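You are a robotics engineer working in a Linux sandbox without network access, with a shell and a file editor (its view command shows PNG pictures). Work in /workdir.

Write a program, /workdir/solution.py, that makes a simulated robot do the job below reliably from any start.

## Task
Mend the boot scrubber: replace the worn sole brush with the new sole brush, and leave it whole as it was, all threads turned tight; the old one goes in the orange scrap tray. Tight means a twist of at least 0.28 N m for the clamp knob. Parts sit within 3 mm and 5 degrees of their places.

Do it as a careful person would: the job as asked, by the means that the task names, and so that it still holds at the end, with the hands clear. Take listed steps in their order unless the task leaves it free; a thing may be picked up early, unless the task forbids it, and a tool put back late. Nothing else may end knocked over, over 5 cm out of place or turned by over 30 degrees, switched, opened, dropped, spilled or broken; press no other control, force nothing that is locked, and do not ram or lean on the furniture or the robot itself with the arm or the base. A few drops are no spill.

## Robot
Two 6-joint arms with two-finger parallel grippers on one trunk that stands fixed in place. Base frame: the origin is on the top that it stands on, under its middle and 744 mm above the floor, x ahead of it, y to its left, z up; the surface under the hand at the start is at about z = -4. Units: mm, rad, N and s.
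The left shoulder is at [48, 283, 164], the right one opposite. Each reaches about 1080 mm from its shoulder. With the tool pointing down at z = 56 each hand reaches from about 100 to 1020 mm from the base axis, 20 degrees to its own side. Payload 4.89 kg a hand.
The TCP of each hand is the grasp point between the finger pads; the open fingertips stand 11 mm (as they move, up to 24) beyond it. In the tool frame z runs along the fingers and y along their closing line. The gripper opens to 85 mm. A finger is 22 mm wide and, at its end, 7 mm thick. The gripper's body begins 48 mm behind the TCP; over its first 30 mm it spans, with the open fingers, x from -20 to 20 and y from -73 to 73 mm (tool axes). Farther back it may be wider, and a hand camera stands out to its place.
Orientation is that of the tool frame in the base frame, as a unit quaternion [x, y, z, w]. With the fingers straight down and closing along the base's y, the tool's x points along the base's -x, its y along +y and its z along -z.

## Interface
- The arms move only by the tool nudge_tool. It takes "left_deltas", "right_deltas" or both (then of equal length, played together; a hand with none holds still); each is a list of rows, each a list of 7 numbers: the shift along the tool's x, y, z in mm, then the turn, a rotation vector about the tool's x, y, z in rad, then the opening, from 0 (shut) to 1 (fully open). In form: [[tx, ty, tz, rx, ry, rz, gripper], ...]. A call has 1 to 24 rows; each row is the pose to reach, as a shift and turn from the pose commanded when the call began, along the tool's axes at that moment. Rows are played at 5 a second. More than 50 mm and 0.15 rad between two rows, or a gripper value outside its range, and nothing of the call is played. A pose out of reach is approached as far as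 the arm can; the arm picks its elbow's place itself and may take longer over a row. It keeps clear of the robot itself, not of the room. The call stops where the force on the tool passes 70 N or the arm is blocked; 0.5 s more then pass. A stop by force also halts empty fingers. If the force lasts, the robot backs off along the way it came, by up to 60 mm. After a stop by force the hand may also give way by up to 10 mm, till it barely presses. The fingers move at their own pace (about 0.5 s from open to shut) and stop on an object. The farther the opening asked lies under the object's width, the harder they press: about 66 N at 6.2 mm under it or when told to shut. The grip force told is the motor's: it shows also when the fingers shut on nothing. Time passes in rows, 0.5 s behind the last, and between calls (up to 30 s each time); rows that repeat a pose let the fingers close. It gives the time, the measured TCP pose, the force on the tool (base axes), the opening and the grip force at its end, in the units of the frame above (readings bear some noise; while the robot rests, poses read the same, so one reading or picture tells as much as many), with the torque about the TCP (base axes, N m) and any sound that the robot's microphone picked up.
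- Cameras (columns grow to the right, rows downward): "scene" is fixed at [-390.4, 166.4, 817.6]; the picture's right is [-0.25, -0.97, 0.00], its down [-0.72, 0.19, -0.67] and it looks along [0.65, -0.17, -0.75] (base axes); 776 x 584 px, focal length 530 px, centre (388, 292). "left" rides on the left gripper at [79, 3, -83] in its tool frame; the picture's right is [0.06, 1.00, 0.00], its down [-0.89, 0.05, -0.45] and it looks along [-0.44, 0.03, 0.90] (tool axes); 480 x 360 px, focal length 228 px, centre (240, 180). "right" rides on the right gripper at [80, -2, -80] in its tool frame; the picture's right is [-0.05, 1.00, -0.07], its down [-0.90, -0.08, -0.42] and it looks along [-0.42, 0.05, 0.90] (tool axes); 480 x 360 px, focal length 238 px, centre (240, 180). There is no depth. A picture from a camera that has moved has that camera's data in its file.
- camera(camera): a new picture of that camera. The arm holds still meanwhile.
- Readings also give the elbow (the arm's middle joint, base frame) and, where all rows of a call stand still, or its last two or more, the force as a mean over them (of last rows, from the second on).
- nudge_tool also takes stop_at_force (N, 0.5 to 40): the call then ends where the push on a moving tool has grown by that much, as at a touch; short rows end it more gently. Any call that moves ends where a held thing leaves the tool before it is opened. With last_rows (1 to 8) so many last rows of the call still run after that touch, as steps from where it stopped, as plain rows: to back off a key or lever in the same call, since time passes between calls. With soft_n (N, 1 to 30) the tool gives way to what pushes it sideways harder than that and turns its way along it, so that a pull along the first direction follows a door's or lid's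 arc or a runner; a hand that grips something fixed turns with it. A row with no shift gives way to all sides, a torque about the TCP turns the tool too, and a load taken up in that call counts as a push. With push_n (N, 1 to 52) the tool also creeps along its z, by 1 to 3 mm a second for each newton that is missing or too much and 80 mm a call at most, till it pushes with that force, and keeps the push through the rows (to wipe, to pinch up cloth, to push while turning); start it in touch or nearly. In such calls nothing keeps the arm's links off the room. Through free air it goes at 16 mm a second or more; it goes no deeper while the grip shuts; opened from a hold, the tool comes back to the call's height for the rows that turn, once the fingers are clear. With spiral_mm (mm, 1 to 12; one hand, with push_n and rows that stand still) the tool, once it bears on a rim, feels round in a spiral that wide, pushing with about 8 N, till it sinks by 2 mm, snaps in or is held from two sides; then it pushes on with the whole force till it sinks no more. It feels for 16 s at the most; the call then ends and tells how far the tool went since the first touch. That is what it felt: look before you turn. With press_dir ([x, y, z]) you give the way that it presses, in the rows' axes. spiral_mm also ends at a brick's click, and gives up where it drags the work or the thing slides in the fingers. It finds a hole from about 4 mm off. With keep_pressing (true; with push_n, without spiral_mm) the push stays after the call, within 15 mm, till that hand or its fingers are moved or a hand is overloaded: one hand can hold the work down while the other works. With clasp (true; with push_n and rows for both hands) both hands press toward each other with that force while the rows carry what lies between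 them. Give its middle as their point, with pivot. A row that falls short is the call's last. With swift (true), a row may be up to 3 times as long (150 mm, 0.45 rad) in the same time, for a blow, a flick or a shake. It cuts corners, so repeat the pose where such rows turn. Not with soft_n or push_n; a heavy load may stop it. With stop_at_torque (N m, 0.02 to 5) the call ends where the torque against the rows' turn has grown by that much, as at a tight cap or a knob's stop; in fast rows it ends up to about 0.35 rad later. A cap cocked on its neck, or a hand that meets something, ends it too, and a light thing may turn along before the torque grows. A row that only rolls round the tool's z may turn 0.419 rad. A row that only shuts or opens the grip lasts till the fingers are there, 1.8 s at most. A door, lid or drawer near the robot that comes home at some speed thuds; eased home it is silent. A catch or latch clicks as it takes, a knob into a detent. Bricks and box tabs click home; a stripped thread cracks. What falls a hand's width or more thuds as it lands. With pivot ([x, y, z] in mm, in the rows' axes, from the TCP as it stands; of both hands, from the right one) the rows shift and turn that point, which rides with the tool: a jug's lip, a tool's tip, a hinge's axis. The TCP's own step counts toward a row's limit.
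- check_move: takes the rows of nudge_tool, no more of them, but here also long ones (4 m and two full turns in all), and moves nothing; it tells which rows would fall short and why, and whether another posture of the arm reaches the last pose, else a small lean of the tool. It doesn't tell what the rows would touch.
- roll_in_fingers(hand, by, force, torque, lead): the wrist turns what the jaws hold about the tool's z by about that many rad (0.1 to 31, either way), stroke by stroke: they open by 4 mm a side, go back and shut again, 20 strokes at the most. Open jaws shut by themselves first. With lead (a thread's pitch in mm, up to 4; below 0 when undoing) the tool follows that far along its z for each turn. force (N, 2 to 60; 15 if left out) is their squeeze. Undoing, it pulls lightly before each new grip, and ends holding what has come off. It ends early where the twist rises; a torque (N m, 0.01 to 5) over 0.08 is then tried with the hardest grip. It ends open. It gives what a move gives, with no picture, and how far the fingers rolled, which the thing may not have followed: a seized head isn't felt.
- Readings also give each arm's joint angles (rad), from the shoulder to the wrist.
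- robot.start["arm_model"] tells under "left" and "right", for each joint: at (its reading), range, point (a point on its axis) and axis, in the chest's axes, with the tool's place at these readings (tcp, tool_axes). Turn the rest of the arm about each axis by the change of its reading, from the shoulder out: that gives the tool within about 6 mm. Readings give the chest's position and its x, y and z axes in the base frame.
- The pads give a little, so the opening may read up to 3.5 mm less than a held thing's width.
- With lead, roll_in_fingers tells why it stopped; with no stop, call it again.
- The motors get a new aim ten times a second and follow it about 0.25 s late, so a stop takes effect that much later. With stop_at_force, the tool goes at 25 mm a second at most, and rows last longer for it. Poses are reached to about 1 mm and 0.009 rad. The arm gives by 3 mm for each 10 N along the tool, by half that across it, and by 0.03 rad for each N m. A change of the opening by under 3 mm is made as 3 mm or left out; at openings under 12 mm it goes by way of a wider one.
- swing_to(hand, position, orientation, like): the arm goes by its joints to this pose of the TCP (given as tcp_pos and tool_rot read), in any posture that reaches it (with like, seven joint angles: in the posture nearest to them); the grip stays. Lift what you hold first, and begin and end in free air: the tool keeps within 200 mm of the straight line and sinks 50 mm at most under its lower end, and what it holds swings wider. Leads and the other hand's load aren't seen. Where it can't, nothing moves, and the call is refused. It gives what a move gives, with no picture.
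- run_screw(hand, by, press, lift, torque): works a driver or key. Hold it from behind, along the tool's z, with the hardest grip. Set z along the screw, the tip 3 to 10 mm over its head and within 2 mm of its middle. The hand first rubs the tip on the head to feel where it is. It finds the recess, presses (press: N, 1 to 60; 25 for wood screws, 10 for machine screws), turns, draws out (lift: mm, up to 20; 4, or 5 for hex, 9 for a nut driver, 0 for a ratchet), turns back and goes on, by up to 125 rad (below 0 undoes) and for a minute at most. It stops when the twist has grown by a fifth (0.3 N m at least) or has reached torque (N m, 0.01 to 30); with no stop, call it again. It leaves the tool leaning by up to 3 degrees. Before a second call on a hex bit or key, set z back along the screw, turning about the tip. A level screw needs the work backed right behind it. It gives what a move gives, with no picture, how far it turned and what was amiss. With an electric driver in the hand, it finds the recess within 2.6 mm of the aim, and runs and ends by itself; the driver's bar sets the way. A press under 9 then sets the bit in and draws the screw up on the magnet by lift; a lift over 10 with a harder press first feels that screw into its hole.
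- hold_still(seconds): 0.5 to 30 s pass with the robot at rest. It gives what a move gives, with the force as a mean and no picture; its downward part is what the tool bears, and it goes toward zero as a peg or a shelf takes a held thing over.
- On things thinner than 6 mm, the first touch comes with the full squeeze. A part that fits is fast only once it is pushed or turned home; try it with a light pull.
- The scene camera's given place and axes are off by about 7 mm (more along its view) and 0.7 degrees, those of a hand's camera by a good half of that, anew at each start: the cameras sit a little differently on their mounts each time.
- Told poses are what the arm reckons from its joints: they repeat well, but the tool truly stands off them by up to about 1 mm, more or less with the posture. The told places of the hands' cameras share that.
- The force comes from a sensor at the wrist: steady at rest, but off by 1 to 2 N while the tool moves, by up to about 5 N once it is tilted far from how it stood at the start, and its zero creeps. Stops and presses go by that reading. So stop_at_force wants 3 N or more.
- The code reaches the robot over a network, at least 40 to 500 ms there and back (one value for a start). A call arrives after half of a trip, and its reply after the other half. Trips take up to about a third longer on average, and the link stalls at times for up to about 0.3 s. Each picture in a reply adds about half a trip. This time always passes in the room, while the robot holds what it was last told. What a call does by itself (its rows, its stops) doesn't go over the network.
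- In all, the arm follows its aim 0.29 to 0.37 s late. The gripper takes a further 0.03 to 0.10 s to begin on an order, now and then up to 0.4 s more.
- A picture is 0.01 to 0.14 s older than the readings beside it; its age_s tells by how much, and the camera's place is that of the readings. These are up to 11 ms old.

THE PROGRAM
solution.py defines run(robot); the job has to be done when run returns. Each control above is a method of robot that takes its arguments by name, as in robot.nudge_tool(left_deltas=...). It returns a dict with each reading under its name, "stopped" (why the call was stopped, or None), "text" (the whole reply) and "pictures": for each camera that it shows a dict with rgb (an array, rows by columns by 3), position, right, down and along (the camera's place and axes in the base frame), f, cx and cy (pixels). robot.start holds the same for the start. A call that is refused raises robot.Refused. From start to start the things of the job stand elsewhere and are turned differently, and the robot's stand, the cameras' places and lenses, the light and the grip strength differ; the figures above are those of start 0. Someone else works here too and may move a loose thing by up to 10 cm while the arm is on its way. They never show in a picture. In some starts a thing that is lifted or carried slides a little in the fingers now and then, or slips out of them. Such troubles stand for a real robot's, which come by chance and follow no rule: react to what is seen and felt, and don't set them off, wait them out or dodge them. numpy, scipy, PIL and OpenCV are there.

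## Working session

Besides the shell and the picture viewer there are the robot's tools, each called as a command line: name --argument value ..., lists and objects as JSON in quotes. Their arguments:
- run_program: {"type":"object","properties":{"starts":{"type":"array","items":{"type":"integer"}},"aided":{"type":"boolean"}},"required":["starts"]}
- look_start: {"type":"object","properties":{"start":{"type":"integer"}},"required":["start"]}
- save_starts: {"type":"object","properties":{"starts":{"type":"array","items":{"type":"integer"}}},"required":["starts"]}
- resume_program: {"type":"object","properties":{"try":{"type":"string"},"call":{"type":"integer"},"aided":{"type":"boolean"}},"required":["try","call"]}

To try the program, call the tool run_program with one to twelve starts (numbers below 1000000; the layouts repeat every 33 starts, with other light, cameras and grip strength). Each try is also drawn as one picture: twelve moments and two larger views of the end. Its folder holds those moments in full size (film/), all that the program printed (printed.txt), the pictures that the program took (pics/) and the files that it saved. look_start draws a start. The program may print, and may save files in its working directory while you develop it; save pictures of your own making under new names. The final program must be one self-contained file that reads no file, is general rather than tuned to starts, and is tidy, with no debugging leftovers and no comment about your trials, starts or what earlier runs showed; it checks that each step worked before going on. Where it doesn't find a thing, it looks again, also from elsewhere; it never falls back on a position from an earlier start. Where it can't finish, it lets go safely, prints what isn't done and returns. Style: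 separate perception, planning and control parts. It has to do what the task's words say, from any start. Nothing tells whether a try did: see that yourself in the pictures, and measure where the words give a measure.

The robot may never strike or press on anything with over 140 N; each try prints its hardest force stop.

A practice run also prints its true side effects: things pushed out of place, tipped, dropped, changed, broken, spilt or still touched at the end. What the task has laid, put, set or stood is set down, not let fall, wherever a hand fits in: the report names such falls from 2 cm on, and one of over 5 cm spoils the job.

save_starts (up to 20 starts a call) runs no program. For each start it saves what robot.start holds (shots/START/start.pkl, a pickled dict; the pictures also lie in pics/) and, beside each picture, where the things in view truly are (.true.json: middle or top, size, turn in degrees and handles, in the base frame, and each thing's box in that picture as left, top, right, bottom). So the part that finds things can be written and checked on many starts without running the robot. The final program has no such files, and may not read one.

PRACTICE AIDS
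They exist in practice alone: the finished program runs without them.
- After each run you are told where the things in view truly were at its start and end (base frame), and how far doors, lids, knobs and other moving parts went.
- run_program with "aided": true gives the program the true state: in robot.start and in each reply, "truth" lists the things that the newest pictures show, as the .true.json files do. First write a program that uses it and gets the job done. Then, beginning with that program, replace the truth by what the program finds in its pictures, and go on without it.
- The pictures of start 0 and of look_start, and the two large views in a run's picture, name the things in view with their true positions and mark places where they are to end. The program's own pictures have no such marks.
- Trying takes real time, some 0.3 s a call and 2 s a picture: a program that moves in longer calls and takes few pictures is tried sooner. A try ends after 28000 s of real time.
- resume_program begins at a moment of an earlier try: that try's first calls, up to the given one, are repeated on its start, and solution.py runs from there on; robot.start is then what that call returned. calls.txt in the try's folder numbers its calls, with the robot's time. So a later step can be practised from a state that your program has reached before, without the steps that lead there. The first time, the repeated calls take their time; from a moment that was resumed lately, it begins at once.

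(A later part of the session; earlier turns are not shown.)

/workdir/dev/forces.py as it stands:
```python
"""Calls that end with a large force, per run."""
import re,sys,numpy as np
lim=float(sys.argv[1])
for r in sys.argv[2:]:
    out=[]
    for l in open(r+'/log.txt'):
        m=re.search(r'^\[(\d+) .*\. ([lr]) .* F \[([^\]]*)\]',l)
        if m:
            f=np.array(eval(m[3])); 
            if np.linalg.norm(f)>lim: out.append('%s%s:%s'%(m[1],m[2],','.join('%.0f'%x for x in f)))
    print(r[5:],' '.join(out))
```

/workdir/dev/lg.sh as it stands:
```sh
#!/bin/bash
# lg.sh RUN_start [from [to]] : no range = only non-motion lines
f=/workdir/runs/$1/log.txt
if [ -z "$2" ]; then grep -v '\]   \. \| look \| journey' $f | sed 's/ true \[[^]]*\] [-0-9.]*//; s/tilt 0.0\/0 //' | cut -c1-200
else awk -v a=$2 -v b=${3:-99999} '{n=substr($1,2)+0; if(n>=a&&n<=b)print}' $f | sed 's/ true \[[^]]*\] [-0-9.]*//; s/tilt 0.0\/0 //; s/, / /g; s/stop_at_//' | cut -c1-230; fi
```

run_program --starts '[30,23,102,103,106,109,113,118,121,125,128,99]' --aided true

```text
start 30: the program ran to its end; ended at 873 s after 376 calls; force stops 0; side effects: none; picture: runs/036_start30/film.png
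truly, at the start (base frame, mm): scrubber base middle [251.0, -14.0, 55.0], turned -79.0 degrees; new sole brush middle [405.0, -286.0, 10.0], turned -52.0 degrees; scraper frame middle [251.0, -14.0, 34.0], turned -79.0 degrees; side brush middle [234.0, 72.0, 60.0], turned -79.0 degrees; side brush middle [268.0, -100.0, 60.0], turned 101.0 degrees; clamp knob middle [230.0, 90.0, 114.0], turned 114.0 degrees; clamp knob middle [272.0, -118.0, 115.0], turned -179.0 degrees; worn sole brush middle [251.0, -14.0, 22.0], turned -79.0 degrees; scrubber leaflet middle [577.0, -11.0, 122.0], turned -77.0 degrees; scrap tray middle [292.0, 221.0, 8.0], turned -88.0 degrees
truly, at the end (base frame, mm): scrubber base middle [250.0, -14.0, 55.0], turned -79.0 degrees; new sole brush middle [251.0, -14.0, 22.0], turned -78.0 degrees; scraper frame middle [251.0, -14.0, 34.0], turned -79.0 degrees; side brush middle [233.0, 72.0, 60.0], turned -78.0 degrees; side brush middle [267.0, -100.0, 60.0], turned 101.0 degrees; clamp knob middle [271.0, -118.0, 113.0], turned -85.0 degrees; worn sole brush middle [292.0, 222.0, 15.0], turned 1.0 degrees; scrap tray middle [292.0, 221.0, 8.0], turned -88.0 degrees
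[210] Trying again: the fingers met something on their way to the side brush.
[253] Trying again: the side brush slipped out of the fingers.

start 23: the program ran to its end; ended at 927 s after 349 calls; force stops 0; side effects: none; picture: runs/036_start23/film.png
truly, at the start (base frame, mm): scrubber base middle [213.0, -28.0, 56.0], turned -63.0 degrees; new sole brush middle [258.0, -285.0, 16.0], turned 20.0 degrees; scraper frame middle [213.0, -28.0, 37.0], turned -63.0 degrees; side brush middle [177.0, 44.0, 61.0], turned -63.0 degrees; side brush middle [249.0, -100.0, 61.0], turned 117.0 degrees; clamp knob middle [169.0, 58.0, 112.0], turned 54.0 degrees; clamp knob middle [257.0, -115.0, 111.0], turned 80.0 degrees; worn sole brush middle [213.0, -28.0, 27.0], turned -63.0 degrees; orange scrap tray top [369.0, 260.0, 1.0], turned -66.0 degrees; scrubber leaflet middle [491.0, -112.0, 122.0], turned -81.0 degrees; scrap tray middle [369.0, 260.0, 15.0], turned -66.0 degrees
truly, at the end (base frame, mm): scrubber base middle [215.0, -26.0, 56.0], turned -62.0 degrees; new sole brush middle [215.0, -26.0, 27.0], turned -62.0 degrees; scraper frame middle [215.0, -26.0, 37.0], turned -62.0 degrees; side brush middle [177.0, 45.0, 61.0], turned -63.0 degrees; side brush middle [251.0, -97.0, 61.0], turned 118.0 degrees; clamp knob middle [170.0, 60.0, 109.0], turned -18.0 degrees; clamp knob middle [260.0, -112.0, 109.0], turned -81.0 degrees; worn sole brush middle [370.0, 261.0, 20.0], turned -155.0 degrees; scrap tray middle [369.0, 260.0, 15.0], turned -66.0 degrees; scrubber leaflet middle [491.0, -112.0, 122.0], turned -81.0 degrees

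start 102: the program ran to its end; ended at 813 s after 352 calls; force stops 0; side effects: none; picture: runs/036_start102/film.png
truly, at the start (base frame, mm): scrubber base middle [155.0, -44.0, 58.0], turned -101.0 degrees; new sole brush middle [12.0, -265.0, 12.0], turned -22.0 degrees; scraper frame middle [155.0, -44.0, 37.0], turned -101.0 degrees; side brush middle [172.0, 46.0, 64.0], turned -101.0 degrees; side brush middle [137.0, -135.0, 64.0], turned 79.0 degrees; clamp knob middle [176.0, 64.0, 121.0], turned -48.0 degrees; clamp knob middle [134.0, -153.0, 122.0], turned -94.0 degrees; worn sole brush middle [155.0, -44.0, 25.0], turned -101.0 degrees; scrubber leaflet middle [422.0, -252.0, 119.0], turned -118.0 degrees; scrap tray middle [300.0, 190.0, 8.0], turned -113.0 degrees
truly, at the end (base frame, mm): scrubber base middle [153.0, -45.0, 58.0], turned -101.0 degrees; new sole brush middle [154.0, -45.0, 25.0], turned -101.0 degrees; scraper frame middle [153.0, -45.0, 37.0], turned -101.0 degrees; side brush middle [171.0, 45.0, 64.0], turned -101.0 degrees; side brush middle [135.0, -135.0, 64.0], turned 78.0 degrees; clamp knob middle [175.0, 64.0, 119.0], turned 124.0 degrees; clamp knob middle [132.0, -154.0, 119.0], turned 120.0 degrees; worn sole brush middle [301.0, 194.0, 16.0], turned -21.0 degrees; orange scrap tray top [301.0, 190.0, -5.0], turned -113.0 degrees; scrubber leaflet middle [422.0, -252.0, 119.0], turned -118.0 degrees; scrap tray middle [301.0, 190.0, 8.0], turned -113.0 degrees

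start 103: the program ran to its end; ended at 1098 s after 428 calls; force stops 0; side effects: none; picture: runs/036_start103/film.png
truly, at the start (base frame, mm): scrubber base middle [162.0, -3.0, 61.0], turned -81.0 degrees; new sole brush middle [212.0, -304.0, 19.0], turned 45.0 degrees; scraper frame middle [162.0, -3.0, 42.0], turned -81.0 degrees; side brush middle [149.0, 81.0, 67.0], turned -81.0 degrees; side brush middle [175.0, -86.0, 67.0], turned 99.0 degrees; clamp knob middle [146.0, 98.0, 117.0], turned -81.0 degrees; clamp knob middle [177.0, -104.0, 117.0], turned -81.0 degrees; worn sole brush middle [162.0, -3.0, 30.0], turned -81.0 degrees; orange scrap tray top [245.0, 280.0, 3.0], turned -51.0 degrees; scrubber leaflet middle [536.0, 128.0, 125.0], turned -78.0 degrees
truly, at the end (base frame, mm): scrubber base middle [160.0, -3.0, 61.0], turned -81.0 degrees; new sole brush middle [160.0, -4.0, 30.0], turned -81.0 degrees; scraper frame middle [161.0, -3.0, 42.0], turned -81.0 degrees; side brush middle [148.0, 81.0, 67.0], turned -81.0 degrees; side brush middle [172.0, -86.0, 67.0], turned 99.0 degrees; clamp knob middle [145.0, 98.0, 117.0], turned -24.0 degrees; clamp knob middle [176.0, -104.0, 117.0], turned -76.0 degrees; worn sole brush middle [253.0, 283.0, 22.0], turned 38.0 degrees; orange scrap tray top [245.0, 280.0, 3.0], turned -51.0 degrees; scrap tray middle [245.0, 280.0, 16.0], turned -51.0 degrees; scrubber leaflet middle [536.0, 128.0, 125.0], turned -78.0 degrees
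[186] Trying again: the new brush slipped out of the fingers.
[242] Trying again: the frame did not go into its place.
[271] Trying again: the fingers did not close on the part.

start 106: the program ran to its end; ended at 871 s after 383 calls; force stops 0; side effects: none; picture: runs/036_start106/film.png
truly, at the start (base frame, mm): scrubber base middle [259.0, -19.0, 57.0], turned -83.0 degrees; new sole brush middle [297.0, -345.0, 16.0], turned 65.0 degrees; scraper frame middle [259.0, -19.0, 38.0], turned -83.0 degrees; side brush middle [249.0, 61.0, 62.0], turned -83.0 degrees; side brush middle [268.0, -100.0, 62.0], turned 97.0 degrees; clamp knob middle [247.0, 78.0, 111.0], turned 82.0 degrees; clamp knob middle [270.0, -116.0, 111.0], turned -168.0 degrees; worn sole brush middle [259.0, -19.0, 27.0], turned -83.0 degrees; orange scrap tray top [243.0, 256.0, 1.0], turned -103.0 degrees; scrubber leaflet middle [470.0, -59.0, 132.0], turned -83.0 degrees; scrap tray middle [243.0, 256.0, 14.0], turned -103.0 degrees
truly, at the end (base frame, mm): scrubber base middle [258.0, -19.0, 57.0], turned -83.0 degrees; new sole brush middle [259.0, -20.0, 27.0], turned -84.0 degrees; scraper frame middle [258.0, -20.0, 38.0], turned -83.0 degrees; side brush middle [250.0, 62.0, 62.0], turned -83.0 degrees; side brush middle [266.0, -100.0, 62.0], turned 97.0 degrees; clamp knob middle [247.0, 78.0, 110.0], turned 135.0 degrees; clamp knob middle [269.0, -116.0, 110.0], turned -114.0 degrees; worn sole brush middle [244.0, 257.0, 20.0], turned -13.0 degrees; orange scrap tray top [243.0, 256.0, 1.0], turned -103.0 degrees; scrap tray middle [243.0, 256.0, 14.0], turned -103.0 degrees
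[94] Trying again: the side brush slipped out of the fingers.
[204] Trying again: the frame slipped out of the fingers.

start 109: the program ran to its end; ended at 911 s after 377 calls; force stops 0; side effects: none; picture: runs/036_start109/film.png
truly, at the start (base frame, mm): scrubber base middle [309.0, -153.0, 52.0], turned -96.0 degrees; new sole brush middle [241.0, -419.0, 10.0], turned 121.0 degrees; scraper frame middle [309.0, -153.0, 33.0], turned -96.0 degrees; side brush middle [317.0, -71.0, 57.0], turned -96.0 degrees; side brush middle [301.0, -235.0, 57.0], turned 84.0 degrees; clamp knob middle [319.0, -54.0, 107.0], turned -96.0 degrees; clamp knob middle [299.0, -252.0, 107.0], turned -96.0 degrees; worn sole brush middle [309.0, -153.0, 22.0], turned -96.0 degrees; orange scrap tray top [224.0, 122.0, -5.0], turned -88.0 degrees; scrubber leaflet middle [548.0, -151.0, 122.0], turned -100.0 degrees
truly, at the end (base frame, mm): scrubber base middle [308.0, -153.0, 52.0], turned -96.0 degrees; new sole brush middle [308.0, -154.0, 22.0], turned 84.0 degrees; scraper frame middle [309.0, -152.0, 33.0], turned -96.0 degrees; side brush middle [316.0, -70.0, 57.0], turned -96.0 degrees; side brush middle [300.0, -234.0, 57.0], turned 84.0 degrees; clamp knob middle [319.0, -54.0, 107.0], turned 32.0 degrees; clamp knob middle [298.0, -252.0, 107.0], turned -24.0 degrees; worn sole brush middle [227.0, 123.0, 14.0], turned -178.0 degrees; orange scrap tray top [224.0, 122.0, -5.0], turned -88.0 degrees; scrubber leaflet middle [548.0, -151.0, 122.0], turned -100.0 degrees
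[206] Trying again: the frame slipped out of the fingers.

start 113: the program ran to its end; ended at 1271 s after 536 calls; force stops 0; side effects: none; picture: runs/036_start113/film.png
truly, at the start (base frame, mm): scrubber base middle [258.0, -169.0, 62.0], turned -96.0 degrees; new sole brush middle [427.0, -459.0, 16.0], turned -11.0 degrees; scraper frame middle [258.0, -169.0, 41.0], turned -96.0 degrees; side brush middle [268.0, -78.0, 68.0], turned -96.0 degrees; side brush middle [248.0, -261.0, 68.0], turned 84.0 degrees; clamp knob middle [270.0, -59.0, 124.0], turned -131.0 degrees; clamp knob middle [246.0, -280.0, 124.0], turned -122.0 degrees; worn sole brush middle [258.0, -169.0, 29.0], turned -96.0 degrees; scrubber leaflet middle [585.0, -181.0, 129.0], turned -96.0 degrees
truly, at the end (base frame, mm): scrubber base middle [257.0, -169.0, 62.0], turned -97.0 degrees; new sole brush middle [257.0, -169.0, 29.0], turned -97.0 degrees; scraper frame middle [256.0, -170.0, 41.0], turned -97.0 degrees; side brush middle [266.0, -78.0, 68.0], turned -97.0 degrees; side brush middle [246.0, -260.0, 68.0], turned 82.0 degrees; clamp knob middle [270.0, -59.0, 123.0], turned -13.0 degrees; clamp knob middle [244.0, -280.0, 123.0], turned 6.0 degrees; worn sole brush middle [276.0, 124.0, 20.0], turned -42.0 degrees; orange scrap tray top [276.0, 123.0, -1.0], turned -132.0 degrees; scrubber leaflet middle [585.0, -181.0, 129.0], turned -96.0 degrees
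[457] Trying again: a knob does not come tight.

start 118: the program ran to its end; ended at 827 s after 346 calls; force stops 0; side effects: none; picture: runs/036_start118/film.png
truly, at the start (base frame, mm): scrubber base middle [186.0, 25.0, 56.0], turned -84.0 degrees; new sole brush middle [377.0, 3.0, 12.0], turned -78.0 degrees; scraper frame middle [186.0, 25.0, 36.0], turned -84.0 degrees; side brush middle [177.0, 112.0, 62.0], turned -84.0 degrees; side brush middle [195.0, -61.0, 62.0], turned 96.0 degrees; clamp knob middle [175.0, 130.0, 114.0], turned -84.0 degrees; clamp knob middle [197.0, -79.0, 114.0], turned -84.0 degrees; worn sole brush middle [186.0, 25.0, 24.0], turned -84.0 degrees; orange scrap tray top [257.0, 286.0, -3.0], turned -77.0 degrees; scrubber leaflet middle [540.0, 78.0, 131.0], turned -82.0 degrees
truly, at the end (base frame, mm): scrubber base middle [186.0, 25.0, 56.0], turned -84.0 degrees; new sole brush middle [186.0, 25.0, 24.0], turned -85.0 degrees; scraper frame middle [186.0, 25.0, 36.0], turned -84.0 degrees; side brush middle [176.0, 111.0, 62.0], turned -84.0 degrees; side brush middle [194.0, -61.0, 62.0], turned 96.0 degrees; clamp knob middle [175.0, 130.0, 114.0], turned -150.0 degrees; clamp knob middle [197.0, -79.0, 114.0], turned -164.0 degrees; worn sole brush middle [257.0, 287.0, 17.0], turned 14.0 degrees; orange scrap tray top [257.0, 286.0, -3.0], turned -77.0 degrees; scrap tray middle [257.0, 286.0, 11.0], turned -77.0 degrees

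start 121: the program ran to its end; ended at 941 s after 392 calls; force stops 1, the hardest at 70 N; side effects: none; picture: runs/036_start121/film.png
truly, at the start (base frame, mm): scrubber base middle [229.0, -109.0, 60.0], turned -91.0 degrees; new sole brush middle [244.0, -347.0, 18.0], turned 173.0 degrees; scraper frame middle [229.0, -109.0, 41.0], turned -91.0 degrees; side brush middle [230.0, -27.0, 65.0], turned -91.0 degrees; side brush middle [228.0, -191.0, 65.0], turned 89.0 degrees; clamp knob middle [230.0, -10.0, 115.0], turned -118.0 degrees; clamp knob middle [228.0, -208.0, 114.0], turned -91.0 degrees; worn sole brush middle [229.0, -109.0, 30.0], turned -91.0 degrees; orange scrap tray top [157.0, 242.0, 3.0], turned -84.0 degrees; scrubber leaflet middle [465.0, 13.0, 133.0], turned -95.0 degrees
truly, at the end (base frame, mm): scrubber base middle [228.0, -111.0, 60.0], turned -91.0 degrees; new sole brush middle [228.0, -111.0, 30.0], turned 89.0 degrees; scraper frame middle [228.0, -111.0, 40.0], turned -91.0 degrees; side brush middle [228.0, -29.0, 65.0], turned -91.0 degrees; side brush middle [227.0, -193.0, 65.0], turned 89.0 degrees; clamp knob middle [229.0, -12.0, 114.0], turned -155.0 degrees; clamp knob middle [226.0, -210.0, 114.0], turned 151.0 degrees; worn sole brush middle [157.0, 243.0, 22.0], turned -174.0 degrees; orange scrap tray top [157.0, 242.0, 3.0], turned -84.0 degrees
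[102] Trying again: the side brush slipped out of the fingers.
[205] Trying again: the new brush did not go into its place.

start 125: the program ran to its end; ended at 801 s after 331 calls; force stops 0; side effects: none; picture: runs/036_start125/film.png
truly, at the start (base frame, mm): scrubber base middle [310.0, -64.0, 63.0], turned -132.0 degrees; new sole brush middle [232.0, -326.0, 19.0], turned -164.0 degrees; scraper frame middle [310.0, -64.0, 43.0], turned -132.0 degrees; side brush middle [368.0, 1.0, 69.0], turned -132.0 degrees; side brush middle [252.0, -129.0, 69.0], turned 48.0 degrees; clamp knob middle [380.0, 14.0, 123.0], turned 48.0 degrees; clamp knob middle [239.0, -143.0, 122.0], turned -121.0 degrees; worn sole brush middle [310.0, -64.0, 32.0], turned -132.0 degrees; orange scrap tray top [321.0, 220.0, 3.0], turned -77.0 degrees; scrubber leaflet middle [560.0, -132.0, 142.0], turned -104.0 degrees; scrap tray middle [321.0, 220.0, 16.0], turned -77.0 degrees
truly, at the end (base frame, mm): scrubber base middle [309.0, -64.0, 63.0], turned -132.0 degrees; new sole brush middle [309.0, -64.0, 32.0], turned 48.0 degrees; scraper frame middle [309.0, -63.0, 43.0], turned -132.0 degrees; side brush middle [367.0, 1.0, 69.0], turned -132.0 degrees; side brush middle [252.0, -129.0, 69.0], turned 49.0 degrees; clamp knob middle [379.0, 15.0, 121.0], turned 2.0 degrees; clamp knob middle [239.0, -142.0, 121.0], turned 163.0 degrees; worn sole brush middle [324.0, 222.0, 23.0], turned -167.0 degrees; orange scrap tray top [321.0, 220.0, 3.0], turned -77.0 degrees; scrap tray middle [321.0, 220.0, 16.0], turned -77.0 degrees; scrubber leaflet middle [560.0, -132.0, 142.0], turned -104.0 degrees

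start 128: the program ran to its end; ended at 846 s after 332 calls; force stops 0; side effects: none; picture: runs/036_start128/film.png
truly, at the start (base frame, mm): scrubber base middle [168.0, -7.0, 65.0], turned -87.0 degrees; new sole brush middle [333.0, -149.0, 18.0], turned 106.0 degrees; scraper frame middle [168.0, -7.0, 43.0], turned -87.0 degrees; side brush middle [163.0, 87.0, 71.0], turned -87.0 degrees; side brush middle [174.0, -101.0, 71.0], turned 93.0 degrees; clamp knob middle [162.0, 106.0, 127.0], turned -87.0 degrees; clamp knob middle [175.0, -120.0, 127.0], turned -87.0 degrees; worn sole brush middle [168.0, -7.0, 31.0], turned -87.0 degrees; orange scrap tray top [385.0, 249.0, 0.0], turned -60.0 degrees; scrubber leaflet middle [583.0, -35.0, 128.0], turned -74.0 degrees; scrap tray middle [385.0, 249.0, 14.0], turned -60.0 degrees
truly, at the end (base frame, mm): scrubber base middle [168.0, -7.0, 65.0], turned -87.0 degrees; new sole brush middle [169.0, -6.0, 31.0], turned 93.0 degrees; scraper frame middle [168.0, -6.0, 43.0], turned -87.0 degrees; side brush middle [162.0, 86.0, 71.0], turned -87.0 degrees; side brush middle [174.0, -100.0, 71.0], turned 93.0 degrees; clamp knob middle [161.0, 107.0, 127.0], turned -157.0 degrees; clamp knob middle [174.0, -120.0, 127.0], turned -158.0 degrees; worn sole brush middle [389.0, 248.0, 22.0], turned -149.0 degrees; scrap tray middle [385.0, 249.0, 14.0], turned -60.0 degrees

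start 99: the program ran to its end; ended at 944 s after 411 calls; force stops 0; side effects: none; picture: runs/036_start99/film.png
truly, at the start (base frame, mm): scrubber base middle [255.0, 18.0, 63.0], turned -58.0 degrees; new sole brush middle [147.0, -257.0, 17.0], turned 77.0 degrees; scraper frame middle [255.0, 18.0, 42.0], turned -58.0 degrees; side brush middle [207.0, 97.0, 70.0], turned -58.0 degrees; side brush middle [304.0, -61.0, 70.0], turned 122.0 degrees; clamp knob middle [197.0, 113.0, 127.0], turned -128.0 degrees; clamp knob middle [314.0, -77.0, 125.0], turned -58.0 degrees; worn sole brush middle [255.0, 18.0, 30.0], turned -58.0 degrees; orange scrap tray top [3.0, 194.0, 0.0], turned -61.0 degrees; scrubber leaflet middle [476.0, 67.0, 123.0], turned -58.0 degrees
truly, at the end (base frame, mm): scrubber base middle [255.0, 18.0, 63.0], turned -58.0 degrees; new sole brush middle [255.0, 18.0, 30.0], turned -58.0 degrees; scraper frame middle [255.0, 19.0, 42.0], turned -58.0 degrees; side brush middle [207.0, 97.0, 70.0], turned -59.0 degrees; side brush middle [302.0, -61.0, 70.0], turned 122.0 degrees; clamp knob middle [196.0, 113.0, 125.0], turned -3.0 degrees; clamp knob middle [313.0, -77.0, 125.0], turned -66.0 degrees; worn sole brush middle [3.0, 195.0, 21.0], turned -151.0 degrees; orange scrap tray top [3.0, 194.0, 0.0], turned -61.0 degrees; scrubber leaflet middle [476.0, 67.0, 123.0], turned -58.0 degrees
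[180] Trying again: the new brush cannot be put down with this grip.
[219] Trying again: the new brush did not go into its place.
```

```bash
cd /workdir; cat > dev/tq.sh <<'E'
#!/bin/bash
for r in "$@"; do echo -n "${r##*/}:"; grep -a "stop_at_torque" $r/log.txt | awk '{match($0,/T \[[^]]*\]/); t=substr($0,RSTART+3,RLENGTH-4); split(t,a,", "); if($0~/torque.: 0.15/){n++; if($0~/stopped/){printf " |%d S%s:",n,a[3]; n=0}} else if($0~/rz 0.07/) printf " %s", a[3]}'; echo; done
E
dev/tq.sh runs/036_*; python3 dev/forces.py 25 runs/036_* | cut -c1-220; dev/lg.sh 036_start121 194 208 | cut -c1-260
```

```text
036_start102: |9 S-0.28: 0.4 0.63 0.54 0.89 |9 S-0.27: 0.11 0.17 0.18 0.77 0.9
036_start103: |8 S-0.39: 0.43 0.53 0.71 0.74 |8 S-0.4: 0.49 0.6 0.65
036_start106: |6 S-0.13: 0.19 0.24 0.3 0.19 0.06 0.22 0.33 0.37 0.39 0.38 0.33 0.32 0.49 0.52 0.39 0.23 0.28 0.59 0.68 |6 S-0.22: 0.22 0.31 0.37 0.43 0.41 0.39 0.34 0.28 0.23 0.16 0.22 0.39 0.54 0.24 0.71 0.78
036_start109: |8 S-0.12: 0.11 0.21 0.23 0.41 0.27 0.33 0.47 0.55 0.59 0.43 0.51 0.64 0.48 0.65 |8 S-0.14: 0.21 0.26 0.36 0.35 0.41 0.48 0.58 0.64
036_start113: |8 S-0.2: 0.3 0.35 0.49 0.41 0.61 0.63 |5 S-0.02: 0.05 0.14 0.2 0.14 0.1 0.07 0.11 0.2 0.22 0.22 0.19 0.18 0.06 -0.01 0.01 0.0 -0.01 0.14 |1 S-0.02: 0.12 0.11 0.05 0.13 0.12 0.12 0.13 0.14 0.14 0.15 0.14 0.15 0.05 -0.07 0.16 0.11 0.36 0.13 0.01 0.05 -0.04 0.56 0.02 -0.01 |1 S-0.02: 0.12 0.08 0.05 0.1 0.05 0.11 0.09 0.12 0.1 0.11 0.14 0.11 -0.03 0.08 0.13 0.06 -0.05 -0.01 |1 S-0.03: 0.11 -0.11 -0.12 -0.11 0.21 0.13 -0.22 0.09 0.1 -0.08 0.05 0.07 |1 S-0.03: 0.05 0.07 0.09 0.11 0.13 0.12 0.11 0.06 0.12 0.11 0.06 0.18 -0.05 0.15 0.05 0.48 0.18 0.22 0.06 0.19 0.0 0.26 0.49 0.3 0.17 0.09 0.26 0.38 0.15 0.18 |8 S-0.15: 0.1 0.22 0.49 0.51 0.63 0.67
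036_start118: |6 S-0.25: -0.02 0.39 0.34 0.51 0.65 0.68 |6 S-0.14: 0.17 0.24 0.43 0.46 0.53 0.61 0.54 0.63
036_start121: |6 S-0.25: 0.27 0.27 0.35 0.52 0.62 0.37 0.65 |6 S-0.26: 0.3 0.26 0.38 0.38 0.58 0.71
036_start125: |6 S-0.28: 0.42 0.46 0.55 0.54 0.77 0.85 |6 S-0.27: 0.11 0.22 0.47 0.68 0.76
036_start128: |6 S-0.35: 0.4 0.57 0.64 |6 S-0.32: 0.34 0.6 0.62
036_start23: |9 S-0.35: 0.3 0.45 0.61 0.73 |9 S-0.22: 0.17 0.33 0.36 0.54 0.58 0.69
036_start30: |7 S-0.2: 0.36 0.37 0.49 0.55 0.62 0.57 |7 S-0.25: 0.24 0.36 0.44 0.36 0.47 0.51 0.39 0.34 0.64 0.71
036_start99: |7 S-0.32: 0.35 0.53 0.65 0.72 |7 S-0.23: 0.17 0.43 0.48 0.29 0.51 0.63 0.68
036_start102 
036_start103 
036_start106 
036_start109 
036_start113 
036_start118 
036_start121 
036_start125 
036_start128 
036_start23 
036_start30 
036_start99 
[194 463s]   . r 8 [-9.1  0.  35.5] rz 0.00 g 62 {'force': 7} -> [270.0 -349.5 23.7] F [-0.2 0.1 0.6] T [0.0 -0.06 -0.01] w 62.1 0.1 
[195 463s] look right
[195 463s] track True new brush err [ 0.6  0.3 -1.3] yaw 0.4 sup 0.79 159
[196 466s]   . r 2 [0. 0. 0.] rz -0.00 g 0  -> [270.2 -349.5 24.0] F [-0.48 0.06 1.35] T [0.01 -0.15 -0.01] w 49.2 56.7 
[197 468s]   . r 4 [ 24.7   0.  -96.9] rz -0.00 g 0  -> [269.6 -349.3 124.3] F [-0.5 0.0 -0.6] T [0.01 -0.1 -0.04] w 49.2 57.0 
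[198 468s] look right
[198 468s] held new brush err [ 0.6 -0.2 -1.3] yaw -0.0 tilt 0.1/0 
[198 468s]  journey right [ 228.2 -134.2  135.6] [[1] [1] [1 67 11]] 0.3s
[199 473s]   . r 16 [ 67.6 208.5   5.6] rz 1.41 g 0  -> [228.9 -134.2 135.2] F [-1.1 -0.3 -0.7] T [0.0 -0.2 -0.04] w 49.2 57.4 
[200 473s] look right
[200 473s] held new brush err [ 0.1 -0.  -1.4] yaw -0.4 tilt 0.1/0 
[200 473s]  assembly None base err [ 0.7  0.  -1.1] yaw -0.4 len 274.0 sup 0.57 196
[200 473s] track True base err [ 0.7  0.  -1.1] yaw -0.4 sup 0.57 196
[201 475s]   . r 3 [-18.8  -0.4  73.6] rz -0.00 g 0  -> [228.5 -134.0 59.1] F [-1.1 -0.1 -0.7] T [0.0 -0.2 -0.05] w 49.2 57.2 
[202 477s]   . r 8 [-3.7  0.  14.5] rz -0.00 g 0 {'force': 7.5} -> [228.5 -135.2 52.5] F [-1.2 0.0 -1.5] T [0.01 -0.19 -0.04] w 49.2 57.2 stopped in row 6 (right hand): the force on t
[203 485s]   . r 2 [-0. -0.  0.] rz 0.00 g 0 {'push_n': 9.5 'spiral_mm': 6} -> [228.8 -130.0 41.5] F [-1.57 -0.37 5.96] T [-0.52 0.09 -0.08] w 49.2 57.3 stopped in row 2 (right hand): it sank and be the right tool went since the f
[204 486s]   . r 7 [-3.6 -0.3 13.5] rz -0.00 g 0 {'force': 7.5} -> [229.0 -130.0 41.5] F [-0.9 0.9 -0.1] T [-0.02 -0.18 -0.05] w 49.2 57.7 stopped in row 3 (right hand): the force on t
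[205 504s]   . r 2 [0. 0. 0.] rz 0.00 g 0 {'push_n': 9.5 'spiral_mm': 6} -> [225.7 -126.5 42.4] F [-2.33 0.45 6.81] T [-0.21 -0.07 0.0] w 49.2 57.4  the right tool went since the first touch: [-3.4 3.5 0.6]
[205 504s] PRINT Trying again: the new brush did not go into its place.
[206 509s]   . r 21 [  30.6    5.2 -100.3] rz 0.00 g 0 {'force': 30} -> [224.4 -127.2 145.8] F [-1.4 -0.5 -1.1] T [0.07 -0.23 -0.08] w 49.2 56.9 
[207 511s]   . r 5 [  7.3   1.2 -23.9] rz -0.00 g 0 {'force': 30} -> [224.2 -127.9 170.8] F [-1.1 -0.4 -1.7] T [0.07 -0.17 -0.06] w 49.2 56.9 
[207 511s]  journey right [150.2 100.  124.2] [[1] [1] [2 73 5]] 0.2s
[208 512s]   . l 1 [-1.3 -1.2 -0.9] rz -0.00 g 43  -> [-139.9 643.5 400.1] F [-0.1 0.4 -0.9] T [-0.07 0.0 -0.03] w 43.5 0.1 
```

```bash
cd /workdir && dev/lg.sh 036_start113 420 458 | cut -c1-170
```

```text
[420 959s]   . r 1 [-0.  0.  0.] rz 0.07 g 37 {'torque': 3.0} -> [246.4 -280.7 133.4] F [1.6 -3.1 4.7] T [-0.03 0.24 0.05] w 40.8 27.3 
[421 960s]   . r 1 [0. 0. 0.] rz 0.07 g 37 {'torque': 3.0} -> [246.3 -280.7 133.4] F [7.8 -2.4 -0.9] T [-0.25 0.61 0.07] w 40.8 27.4 
[422 964s]   . r 8 [ 0.  -0.   0.2] rz -0.84 g 37  -> [246.5 -280.1 133.4] F [-0.19 0.61 3.86] T [-0.13 0.21 0.04] w 40.4 24.0 
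[423 966s]   . r 19 [ 0.  -0.   1.1] rz -0.68 g 37 {'torque': 0.15} -> [245.9 -280.8 133.8] F [-1.5 -0.9 -0.8] T [0.15 -0.41 -0.03] w 40.4 22.8 stopped in row 5 (right ha
[424 969s]   . r 9 [0.  0.  2.4] rz -1.24 g 37  -> [246.0 -279.9 133.2] F [0.27 3.25 3.87] T [-0.21 0.17 -0.01] w 40.8 23.8 
[425 970s]   . r 1 [ 0.  0. -0.] rz 0.07 g 37 {'torque': 3.0} -> [246.2 -279.9 133.4] F [-2.4 4.8 6.0] T [-0.24 0.22 0.05] w 40.8 23.2 
[426 972s]   . r 1 [ 0.  0. -0.] rz 0.07 g 37 {'torque': 3.0} -> [246.1 -280.0 133.4] F [1.1 7.2 5.0] T [-0.29 0.43 0.07] w 40.8 22.6 
[427 972s]   . r 1 [ 0.  0. -0.] rz 0.07 g 37 {'torque': 3.0} -> [246.2 -280.0 133.4] F [-3.2 5.0 5.0] T [-0.22 0.04 0.09] w 40.8 22.9 
[428 974s]   . r 1 [ 0. -0. -0.] rz 0.07 g 37 {'torque': 3.0} -> [246.2 -280.1 133.4] F [0.7 7.6 5.7] T [-0.34 0.4 0.11] w 40.8 22.7 
[429 975s]   . r 1 [-0. -0. -0.] rz 0.07 g 37 {'torque': 3.0} -> [246.2 -280.1 133.4] F [-1.9 4.5 4.7] T [-0.13 0.28 0.13] w 40.8 23.5 
[430 976s]   . r 1 [ 0. -0. -0.] rz 0.07 g 37 {'torque': 3.0} -> [246.2 -280.1 133.4] F [3.2 3.4 4.8] T [-0.27 0.4 0.12] w 40.8 23.1 
[431 977s]   . r 1 [ 0. -0. -0.] rz 0.07 g 37 {'torque': 3.0} -> [246.2 -280.2 133.4] F [-0.5 1.7 5.2] T [-0.31 0.19 0.11] w 40.8 23.2 
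[432 978s]   . r 1 [ 0. -0. -0.] rz 0.07 g 37 {'torque': 3.0} -> [246.2 -280.2 133.4] F [-2.7 -0.2 5.3] T [-0.02 -0.14 0.06] w 40.8 23.4 
[433 979s]   . r 1 [ 0. -0. -0.] rz 0.07 g 37 {'torque': 3.0} -> [246.2 -280.3 133.4] F [-0.8 1.2 5.0] T [-0.3 0.24 0.12] w 40.8 23.0 
[434 980s]   . r 1 [-0.  0. -0.] rz 0.07 g 37 {'torque': 3.0} -> [246.2 -280.3 133.4] F [-1.6 0.2 6.2] T [-0.16 0.28 0.11] w 40.8 23.6 
[435 981s]   . r 1 [ 0.  0. -0.] rz 0.07 g 37 {'torque': 3.0} -> [246.1 -280.3 133.4] F [-2.9 -0.3 5.3] T [-0.02 -0.04 0.06] w 40.8 23.1 
[436 982s]   . r 1 [ 0. -0. -0.] rz 0.07 g 37 {'torque': 3.0} -> [246.1 -280.4 133.4] F [0.0 1.8 4.4] T [-0.39 0.37 0.18] w 40.8 22.8 
[437 986s]   . r 8 [0.  0.  0.2] rz -0.84 g 35  -> [246.3 -280.2 133.5] F [0.53 2.89 3.71] T [-0.14 0.21 0.05] w 40.0 36.3 
[438 987s]   . r 1 [-0. -0.  0.] rz 0.07 g 35 {'torque': 3.0} -> [246.3 -280.2 133.5] F [0.5 2.8 5.7] T [0.14 0.01 -0.05] w 40.0 35.5 
[439 988s]   . r 1 [-0. -0.  0.] rz 0.07 g 35 {'torque': 3.0} -> [246.3 -280.3 133.6] F [2.2 4.3 4.4] T [-0.2 0.22 0.15] w 40.0 36.3 
[440 989s]   . r 1 [-0.  0.  0.] rz 0.07 g 35 {'torque': 3.0} -> [246.3 -280.4 133.6] F [-0.1 1.2 10.2] T [-0.55 0.0 0.05] w 40.0 35.5 
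[441 990s]   . r 1 [ 0. -0.  0.] rz 0.07 g 35 {'torque': 3.0} -> [246.3 -280.5 133.6] F [6.7 7.4 0.7] T [-0.93 0.74 0.48] w 40.0 35.8 
[442 991s]   . r 1 [-0. -0.  0.] rz 0.07 g 35 {'torque': 3.0} -> [246.3 -280.5 133.6] F [0.8 3.3 7.6] T [-0.31 0.12 0.18] w 40.0 34.8 
[443 992s]   . r 1 [0. 0. 0.] rz 0.07 g 35 {'torque': 3.0} -> [246.4 -280.7 133.6] F [4.3 4.6 5.1] T [-1.04 0.46 0.22] w 40.0 35.1 
[444 996s]   . r 7 [0.  0.  0.1] rz -0.42 g 33  -> [246.3 -280.2 133.5] F [0.98 2.22 4.76] T [0.13 0.43 -0.08] w 40.0 52.4 
[445 997s]   . r 1 [-0. -0. -0.] rz 0.07 g 33 {'torque': 3.0} -> [246.3 -280.3 133.6] F [6.7 6.6 0.7] T [-0.36 0.81 0.06] w 40.0 52.3 
[446 998s]   . r 1 [ 0.  0. -0.] rz 0.07 g 33 {'torque': 3.0} -> [246.3 -280.4 133.6] F [8.1 7.3 -0.7] T [-0.73 0.83 0.19] w 40.0 52.2 
[447 999s]   . r 1 [ 0.  0. -0.] rz 0.07 g 33 {'torque': 3.0} -> [246.3 -280.4 133.6] F [-6.5 -3.1 18.2] T [0.14 -0.56 0.0] w 40.0 51.9 
[448 1000s]   . r 1 [ 0.  0. -0.] rz 0.07 g 33 {'torque': 3.0} -> [246.2 -280.6 133.6] F [10.4 9.3 -3.7] T [-0.46 1.11 0.26] w 40.0 51.9 
[449 1001s]   . r 1 [ 0. -0. -0.] rz 0.07 g 33 {'torque': 3.0} -> [246.2 -280.7 133.6] F [12.4 10.7 -6.0] T [-0.95 1.32 0.49] w 40.0 51.2 
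[450 1002s]   . r 1 [-0.  0. -0.] rz 0.07 g 33 {'torque': 3.0} -> [246.2 -280.7 133.6] F [-1.0 3.1 6.4] T [-0.6 0.16 0.3] w 40.0 50.9 
[451 1006s]   . r 7 [0.  0.  0.1] rz -0.42 g 34  -> [246.1 -280.4 133.3] F [0.39 2.18 3.85] T [-0.28 -0.04 0.14] w 40.8 51.0 
[452 1007s]   . r 1 [ 0. -0.  0.] rz 0.07 g 34 {'torque': 3.0} -> [246.1 -280.5 133.4] F [7.2 7.4 -0.3] T [-0.5 0.69 0.17] w 40.8 50.7 
[453 1008s]   . r 1 [0. 0. 0.] rz 0.07 g 34 {'torque': 3.0} -> [246.1 -280.6 133.5] F [2.6 6.0 4.1] T [-0.15 0.41 0.09] w 40.8 50.3 
[454 1009s]   . r 1 [0. 0. 0.] rz 0.07 g 34 {'torque': 3.0} -> [246.0 -280.6 133.5] F [2.7 4.8 1.2] T [-0.24 0.61 0.26] w 40.4 49.9 
[455 1010s]   . r 1 [0. 0. 0.] rz 0.07 g 34 {'torque': 3.0} -> [246.0 -280.7 133.5] F [6.6 5.1 -1.1] T [-0.93 1.08 0.38] w 40.4 50.0 
[456 1011s]   . r 1 [0. 0. 0.] rz 0.07 g 34 {'torque': 3.0} -> [246.1 -280.9 133.7] F [2.6 4.5 1.6] T [-0.11 0.63 0.15] w 40.4 49.6 
[457 1012s]   . r 1 [0. 0. 0.] rz 0.07 g 34 {'torque': 3.0} -> [246.1 -281.0 133.7] F [4.8 3.4 -0.9] T [-0.77 0.82 0.18] w 40.4 49.3 
[457 1012s] PRINT Trying again: a knob does not come tight.
[458 1015s]   . r 2 [0. 0. 0.] rz -0.00 g 48  -> [246.0 -280.9 133.7] F [0.64 0.76 -0.85] T [-0.07 0.09 0.01] w 49.2 0.0 
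```

```bash
cd /workdir && dev/lg.sh 036_start113 322 348 | cut -c1-200; echo; dev/lg.sh 036_start121 98 104 | cut -c1-260; grep -ah "70 N\|passed" runs/036_start121/*.txt | cut -c1-300 | head -5; cat dev/forces.py
```

```text
[322 768s]   . r 1 [0.8 0.3 0.4] rz 0.00 g 0  -> [247.4 -279.5 168.0] F [0.3 0.0 -1.0] T [0.02 0.05 0.01] w 41.2 87.2 
[323 770s]   . r 8 [ 0.  0. 15.] rz -0.00 g 0 {'force': 5.5} -> [247.6 -279.2 157.5] F [0.5 0.3 -1.3] T [-0.03 0.09 0.01] w 41.2 87.9 stopped in row 8 (right hand): the force on t
[324 782s]   . r 2 [0. 0. 0.] rz 0.00 g 0 {'push_n': 7.5 'spiral_mm': 6} -> [246.4 -279.6 139.0] F [0.26 0.09 5.18] T [0.03 0.59 -0.06] w 40.8 86.9  the right tool went since the first touch: [-0.2 -0
[325 783s]   . r 1 [ 0.  -0.   0.7] rz -0.00 g 0 {'force': 5.5} -> [246.6 -279.7 138.2] F [7.9 1.0 -13.8] T [0.0 0.39 0.04] w 41.2 86.7 stopped in row 1 (right hand): the force on t
[326 787s]   . r 9 [0. 0. 0.] rz -1.37 g 36  -> [246.3 -279.7 138.6] F [0.21 -0.65 -0.45] T [-0.01 0.07 0.03] w 40.4 26.4 
[327 793s]   . r 19 [-0.  -0.   1.1] rz -0.68 g 36 {'torque': 0.15} -> [246.6 -279.7 137.4] F [2.3 -1.1 -0.4] T [-0.58 -0.55 0.04] w 40.4 24.4 
[328 798s]   . r 19 [-0.  0.  0.] rz 0.68 g 37  -> [246.1 -279.6 137.5] F [0.27 -0.26 -0.12] T [0.01 0.09 0.01] w 40.8 26.3 
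[329 805s]   . r 19 [ 0.  -0.   1.1] rz -0.68 g 37 {'torque': 0.15} -> [246.2 -280.0 136.5] F [2.9 -1.0 -0.5] T [-0.65 -0.14 0.04] w 40.4 21.8 
[330 811s]   . r 19 [-0.  0.  0.] rz 0.68 g 37  -> [246.1 -279.7 136.2] F [0.26 0.35 -0.17] T [-0.03 0.04 0.0] w 41.2 25.9 
[331 818s]   . r 19 [ 0.  -0.   1.1] rz -0.68 g 37 {'torque': 0.15} -> [246.3 -279.9 135.8] F [2.8 -1.1 -0.5] T [-0.67 -0.09 0.04] w 40.8 23.9 
[332 823s]   . r 19 [-0.  0.  0.] rz 0.68 g 37  -> [245.8 -279.7 135.4] F [0.0 -0.3 -0.17] T [-0.02 0.07 0.01] w 41.2 29.0 
[333 829s]   . r 19 [ 0.  -0.   1.1] rz -0.68 g 37 {'torque': 0.15} -> [246.2 -279.8 134.6] F [2.5 -0.3 -0.7] T [-0.47 -0.25 0.04] w 41.2 27.9 
[334 835s]   . r 19 [-0.  0.  0.] rz 0.68 g 37  -> [246.0 -279.4 134.3] F [0.41 -0.64 -0.21] T [-0.08 0.1 0.0] w 40.8 23.1 
[335 841s]   . r 19 [ 0.  -0.   1.1] rz -0.68 g 37 {'torque': 0.15} -> [246.6 -280.3 134.1] F [0.5 -0.2 0.2] T [0.01 0.09 -0.02] w 40.4 21.0 stopped in row 16 (right hand): the torque gr
[336 844s]   . r 9 [-0.1  0.   1.3] rz -1.60 g 37  -> [246.7 -279.8 133.4] F [0.61 2.17 -0.05] T [-0.07 0.08 0.01] w 40.8 21.5 
[337 845s]   . r 1 [ 0. -0.  0.] rz 0.07 g 37 {'torque': 3.0} -> [246.7 -279.8 133.4] F [3.3 2.2 1.7] T [0.06 0.1 0.05] w 40.8 21.2 
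[338 846s]   . r 1 [0. 0. 0.] rz 0.07 g 37 {'torque': 3.0} -> [246.7 -279.9 133.4] F [3.6 4.7 1.4] T [-0.33 0.08 0.14] w 40.8 22.3 
[339 847s]   . r 1 [0. 0. 0.] rz 0.07 g 37 {'torque': 3.0} -> [246.7 -279.9 133.6] F [-0.2 3.3 2.0] T [-0.41 0.02 0.2] w 40.8 21.4 
[340 848s]   . r 1 [-0.  0.  0.] rz 0.07 g 37 {'torque': 3.0} -> [246.8 -279.9 133.7] F [0.3 4.7 2.4] T [-0.63 0.14 0.14] w 40.8 20.9 
[341 850s]   . r 1 [-0. -0.  0.] rz 0.07 g 37 {'torque': 3.0} -> [246.8 -279.9 133.7] F [0.7 3.7 2.4] T [-0.41 0.17 0.1] w 40.8 20.3 
[342 851s]   . r 1 [-0. -0.  0.] rz 0.07 g 37 {'torque': 3.0} -> [246.8 -280.0 133.7] F [1.0 5.2 2.4] T [-0.62 0.24 0.07] w 40.8 20.6 
[343 852s]   . r 1 [ 0. -0.  0.] rz 0.07 g 37 {'torque': 3.0} -> [246.8 -280.0 133.7] F [0.7 3.0 2.2] T [-0.29 0.26 0.11] w 40.8 19.8 
[344 853s]   . r 1 [0. 0. 0.] rz 0.07 g 37 {'torque': 3.0} -> [246.8 -280.0 133.8] F [1.0 3.5 2.4] T [-0.49 0.33 0.2] w 40.8 20.6 
[345 854s]   . r 1 [0. 0. 0.] rz 0.07 g 37 {'torque': 3.0} -> [246.8 -280.1 133.8] F [1.0 4.0 1.9] T [-0.63 0.29 0.22] w 40.8 20.2 
[346 855s]   . r 1 [0. 0. 0.] rz 0.07 g 37 {'torque': 3.0} -> [246.8 -280.1 133.8] F [0.6 3.6 2.7] T [-0.53 0.33 0.22] w 40.8 20.4 
[347 856s]   . r 1 [0. 0. 0.] rz 0.07 g 37 {'torque': 3.0} -> [246.8 -280.1 133.8] F [0.7 2.6 2.9] T [-0.32 0.26 0.19] w 40.8 20.1 
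[348 857s]   . r 1 [0. 0. 0.] rz 0.07 g 37 {'torque': 3.0} -> [246.8 -280.2 133.8] F [0.5 2.1 2.3] T [-0.27 0.1 0.18] w 40.8 19.9 

[98 271s] look right
[98 271s] held side brush err [ 0.7 -0.3 -0.6] yaw -0.3 tilt 0.1/0 
[99 272s]   . r 3 [-0.4 -0.3 80.9] rz -0.01 g 0  -> [292.0 -500.0 128.5] F [-0.2 0.1 -1.2] T [-0.01 -0.07 -0.02] w 36.0 57.7 
[100 274s]   . r 1 [ 0.   0.2 -0.5] rz 0.00 g 0  -> [291.9 -500.0 128.9] F [-0.2 0.1 -1.5] T [-0.01 -0.07 -0.01] w 36.0 57.4 
[101 275s]   . r 1 [-0.   0.1 -0.2] rz 0.00 g 0  -> [290.9 -500.0 129.4] F [-0.2 0.1 -1.6] T [0.01 -0.06 -0.01] w 36.0 57.4 
[102 277s]   . r 8 [ 0.  0. 37.] rz 0.00 g 0 {'force': 10.5} -> [292.1 -501.0 98.8] F [-1.1 0.5 6.6] T [-0.02 -0.11 -0.01] w 0.0 46.4 stopped in row 8 (right hand): the force on t
[102 277s] PRINT Trying again: the side brush slipped out of the fingers.
[103 279s]   . r 2 [0. 0. 0.] rz 0.00 g 8  -> [292.2 -501.0 99.1] F [-0.26 0.46 1.54] T [0.0 -0.05 -0.03] w 8.1 0.1 
[104 284s]   . r 21 [   0.1   -0.  -101.1] rz 0.00 g 8 {'force': 30} -> [291.0 -499.3 197.7] F [-0.2 -0.4 0.1] T [0.07 -0.04 -0.03] w 8.1 0.0 
"""Calls that end with a large force, per run."""
import re,sys,numpy as np
lim=float(sys.argv[1])
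for r in sys.argv[2:]:
    out=[]
    for l in open(r+'/log.txt'):
        m=re.search(r'^\[(\d+) .*\. ([lr]) .* F \[([^\]]*)\]',l)
        if m:
            f=np.array(eval(m[3])); 
            if np.linalg.norm(f)>lim: out.append('%s%s:%s'%(m[1],m[2],','.join('%.0f'%x for x in f)))
    print(r[5:],' '.join(out))
```

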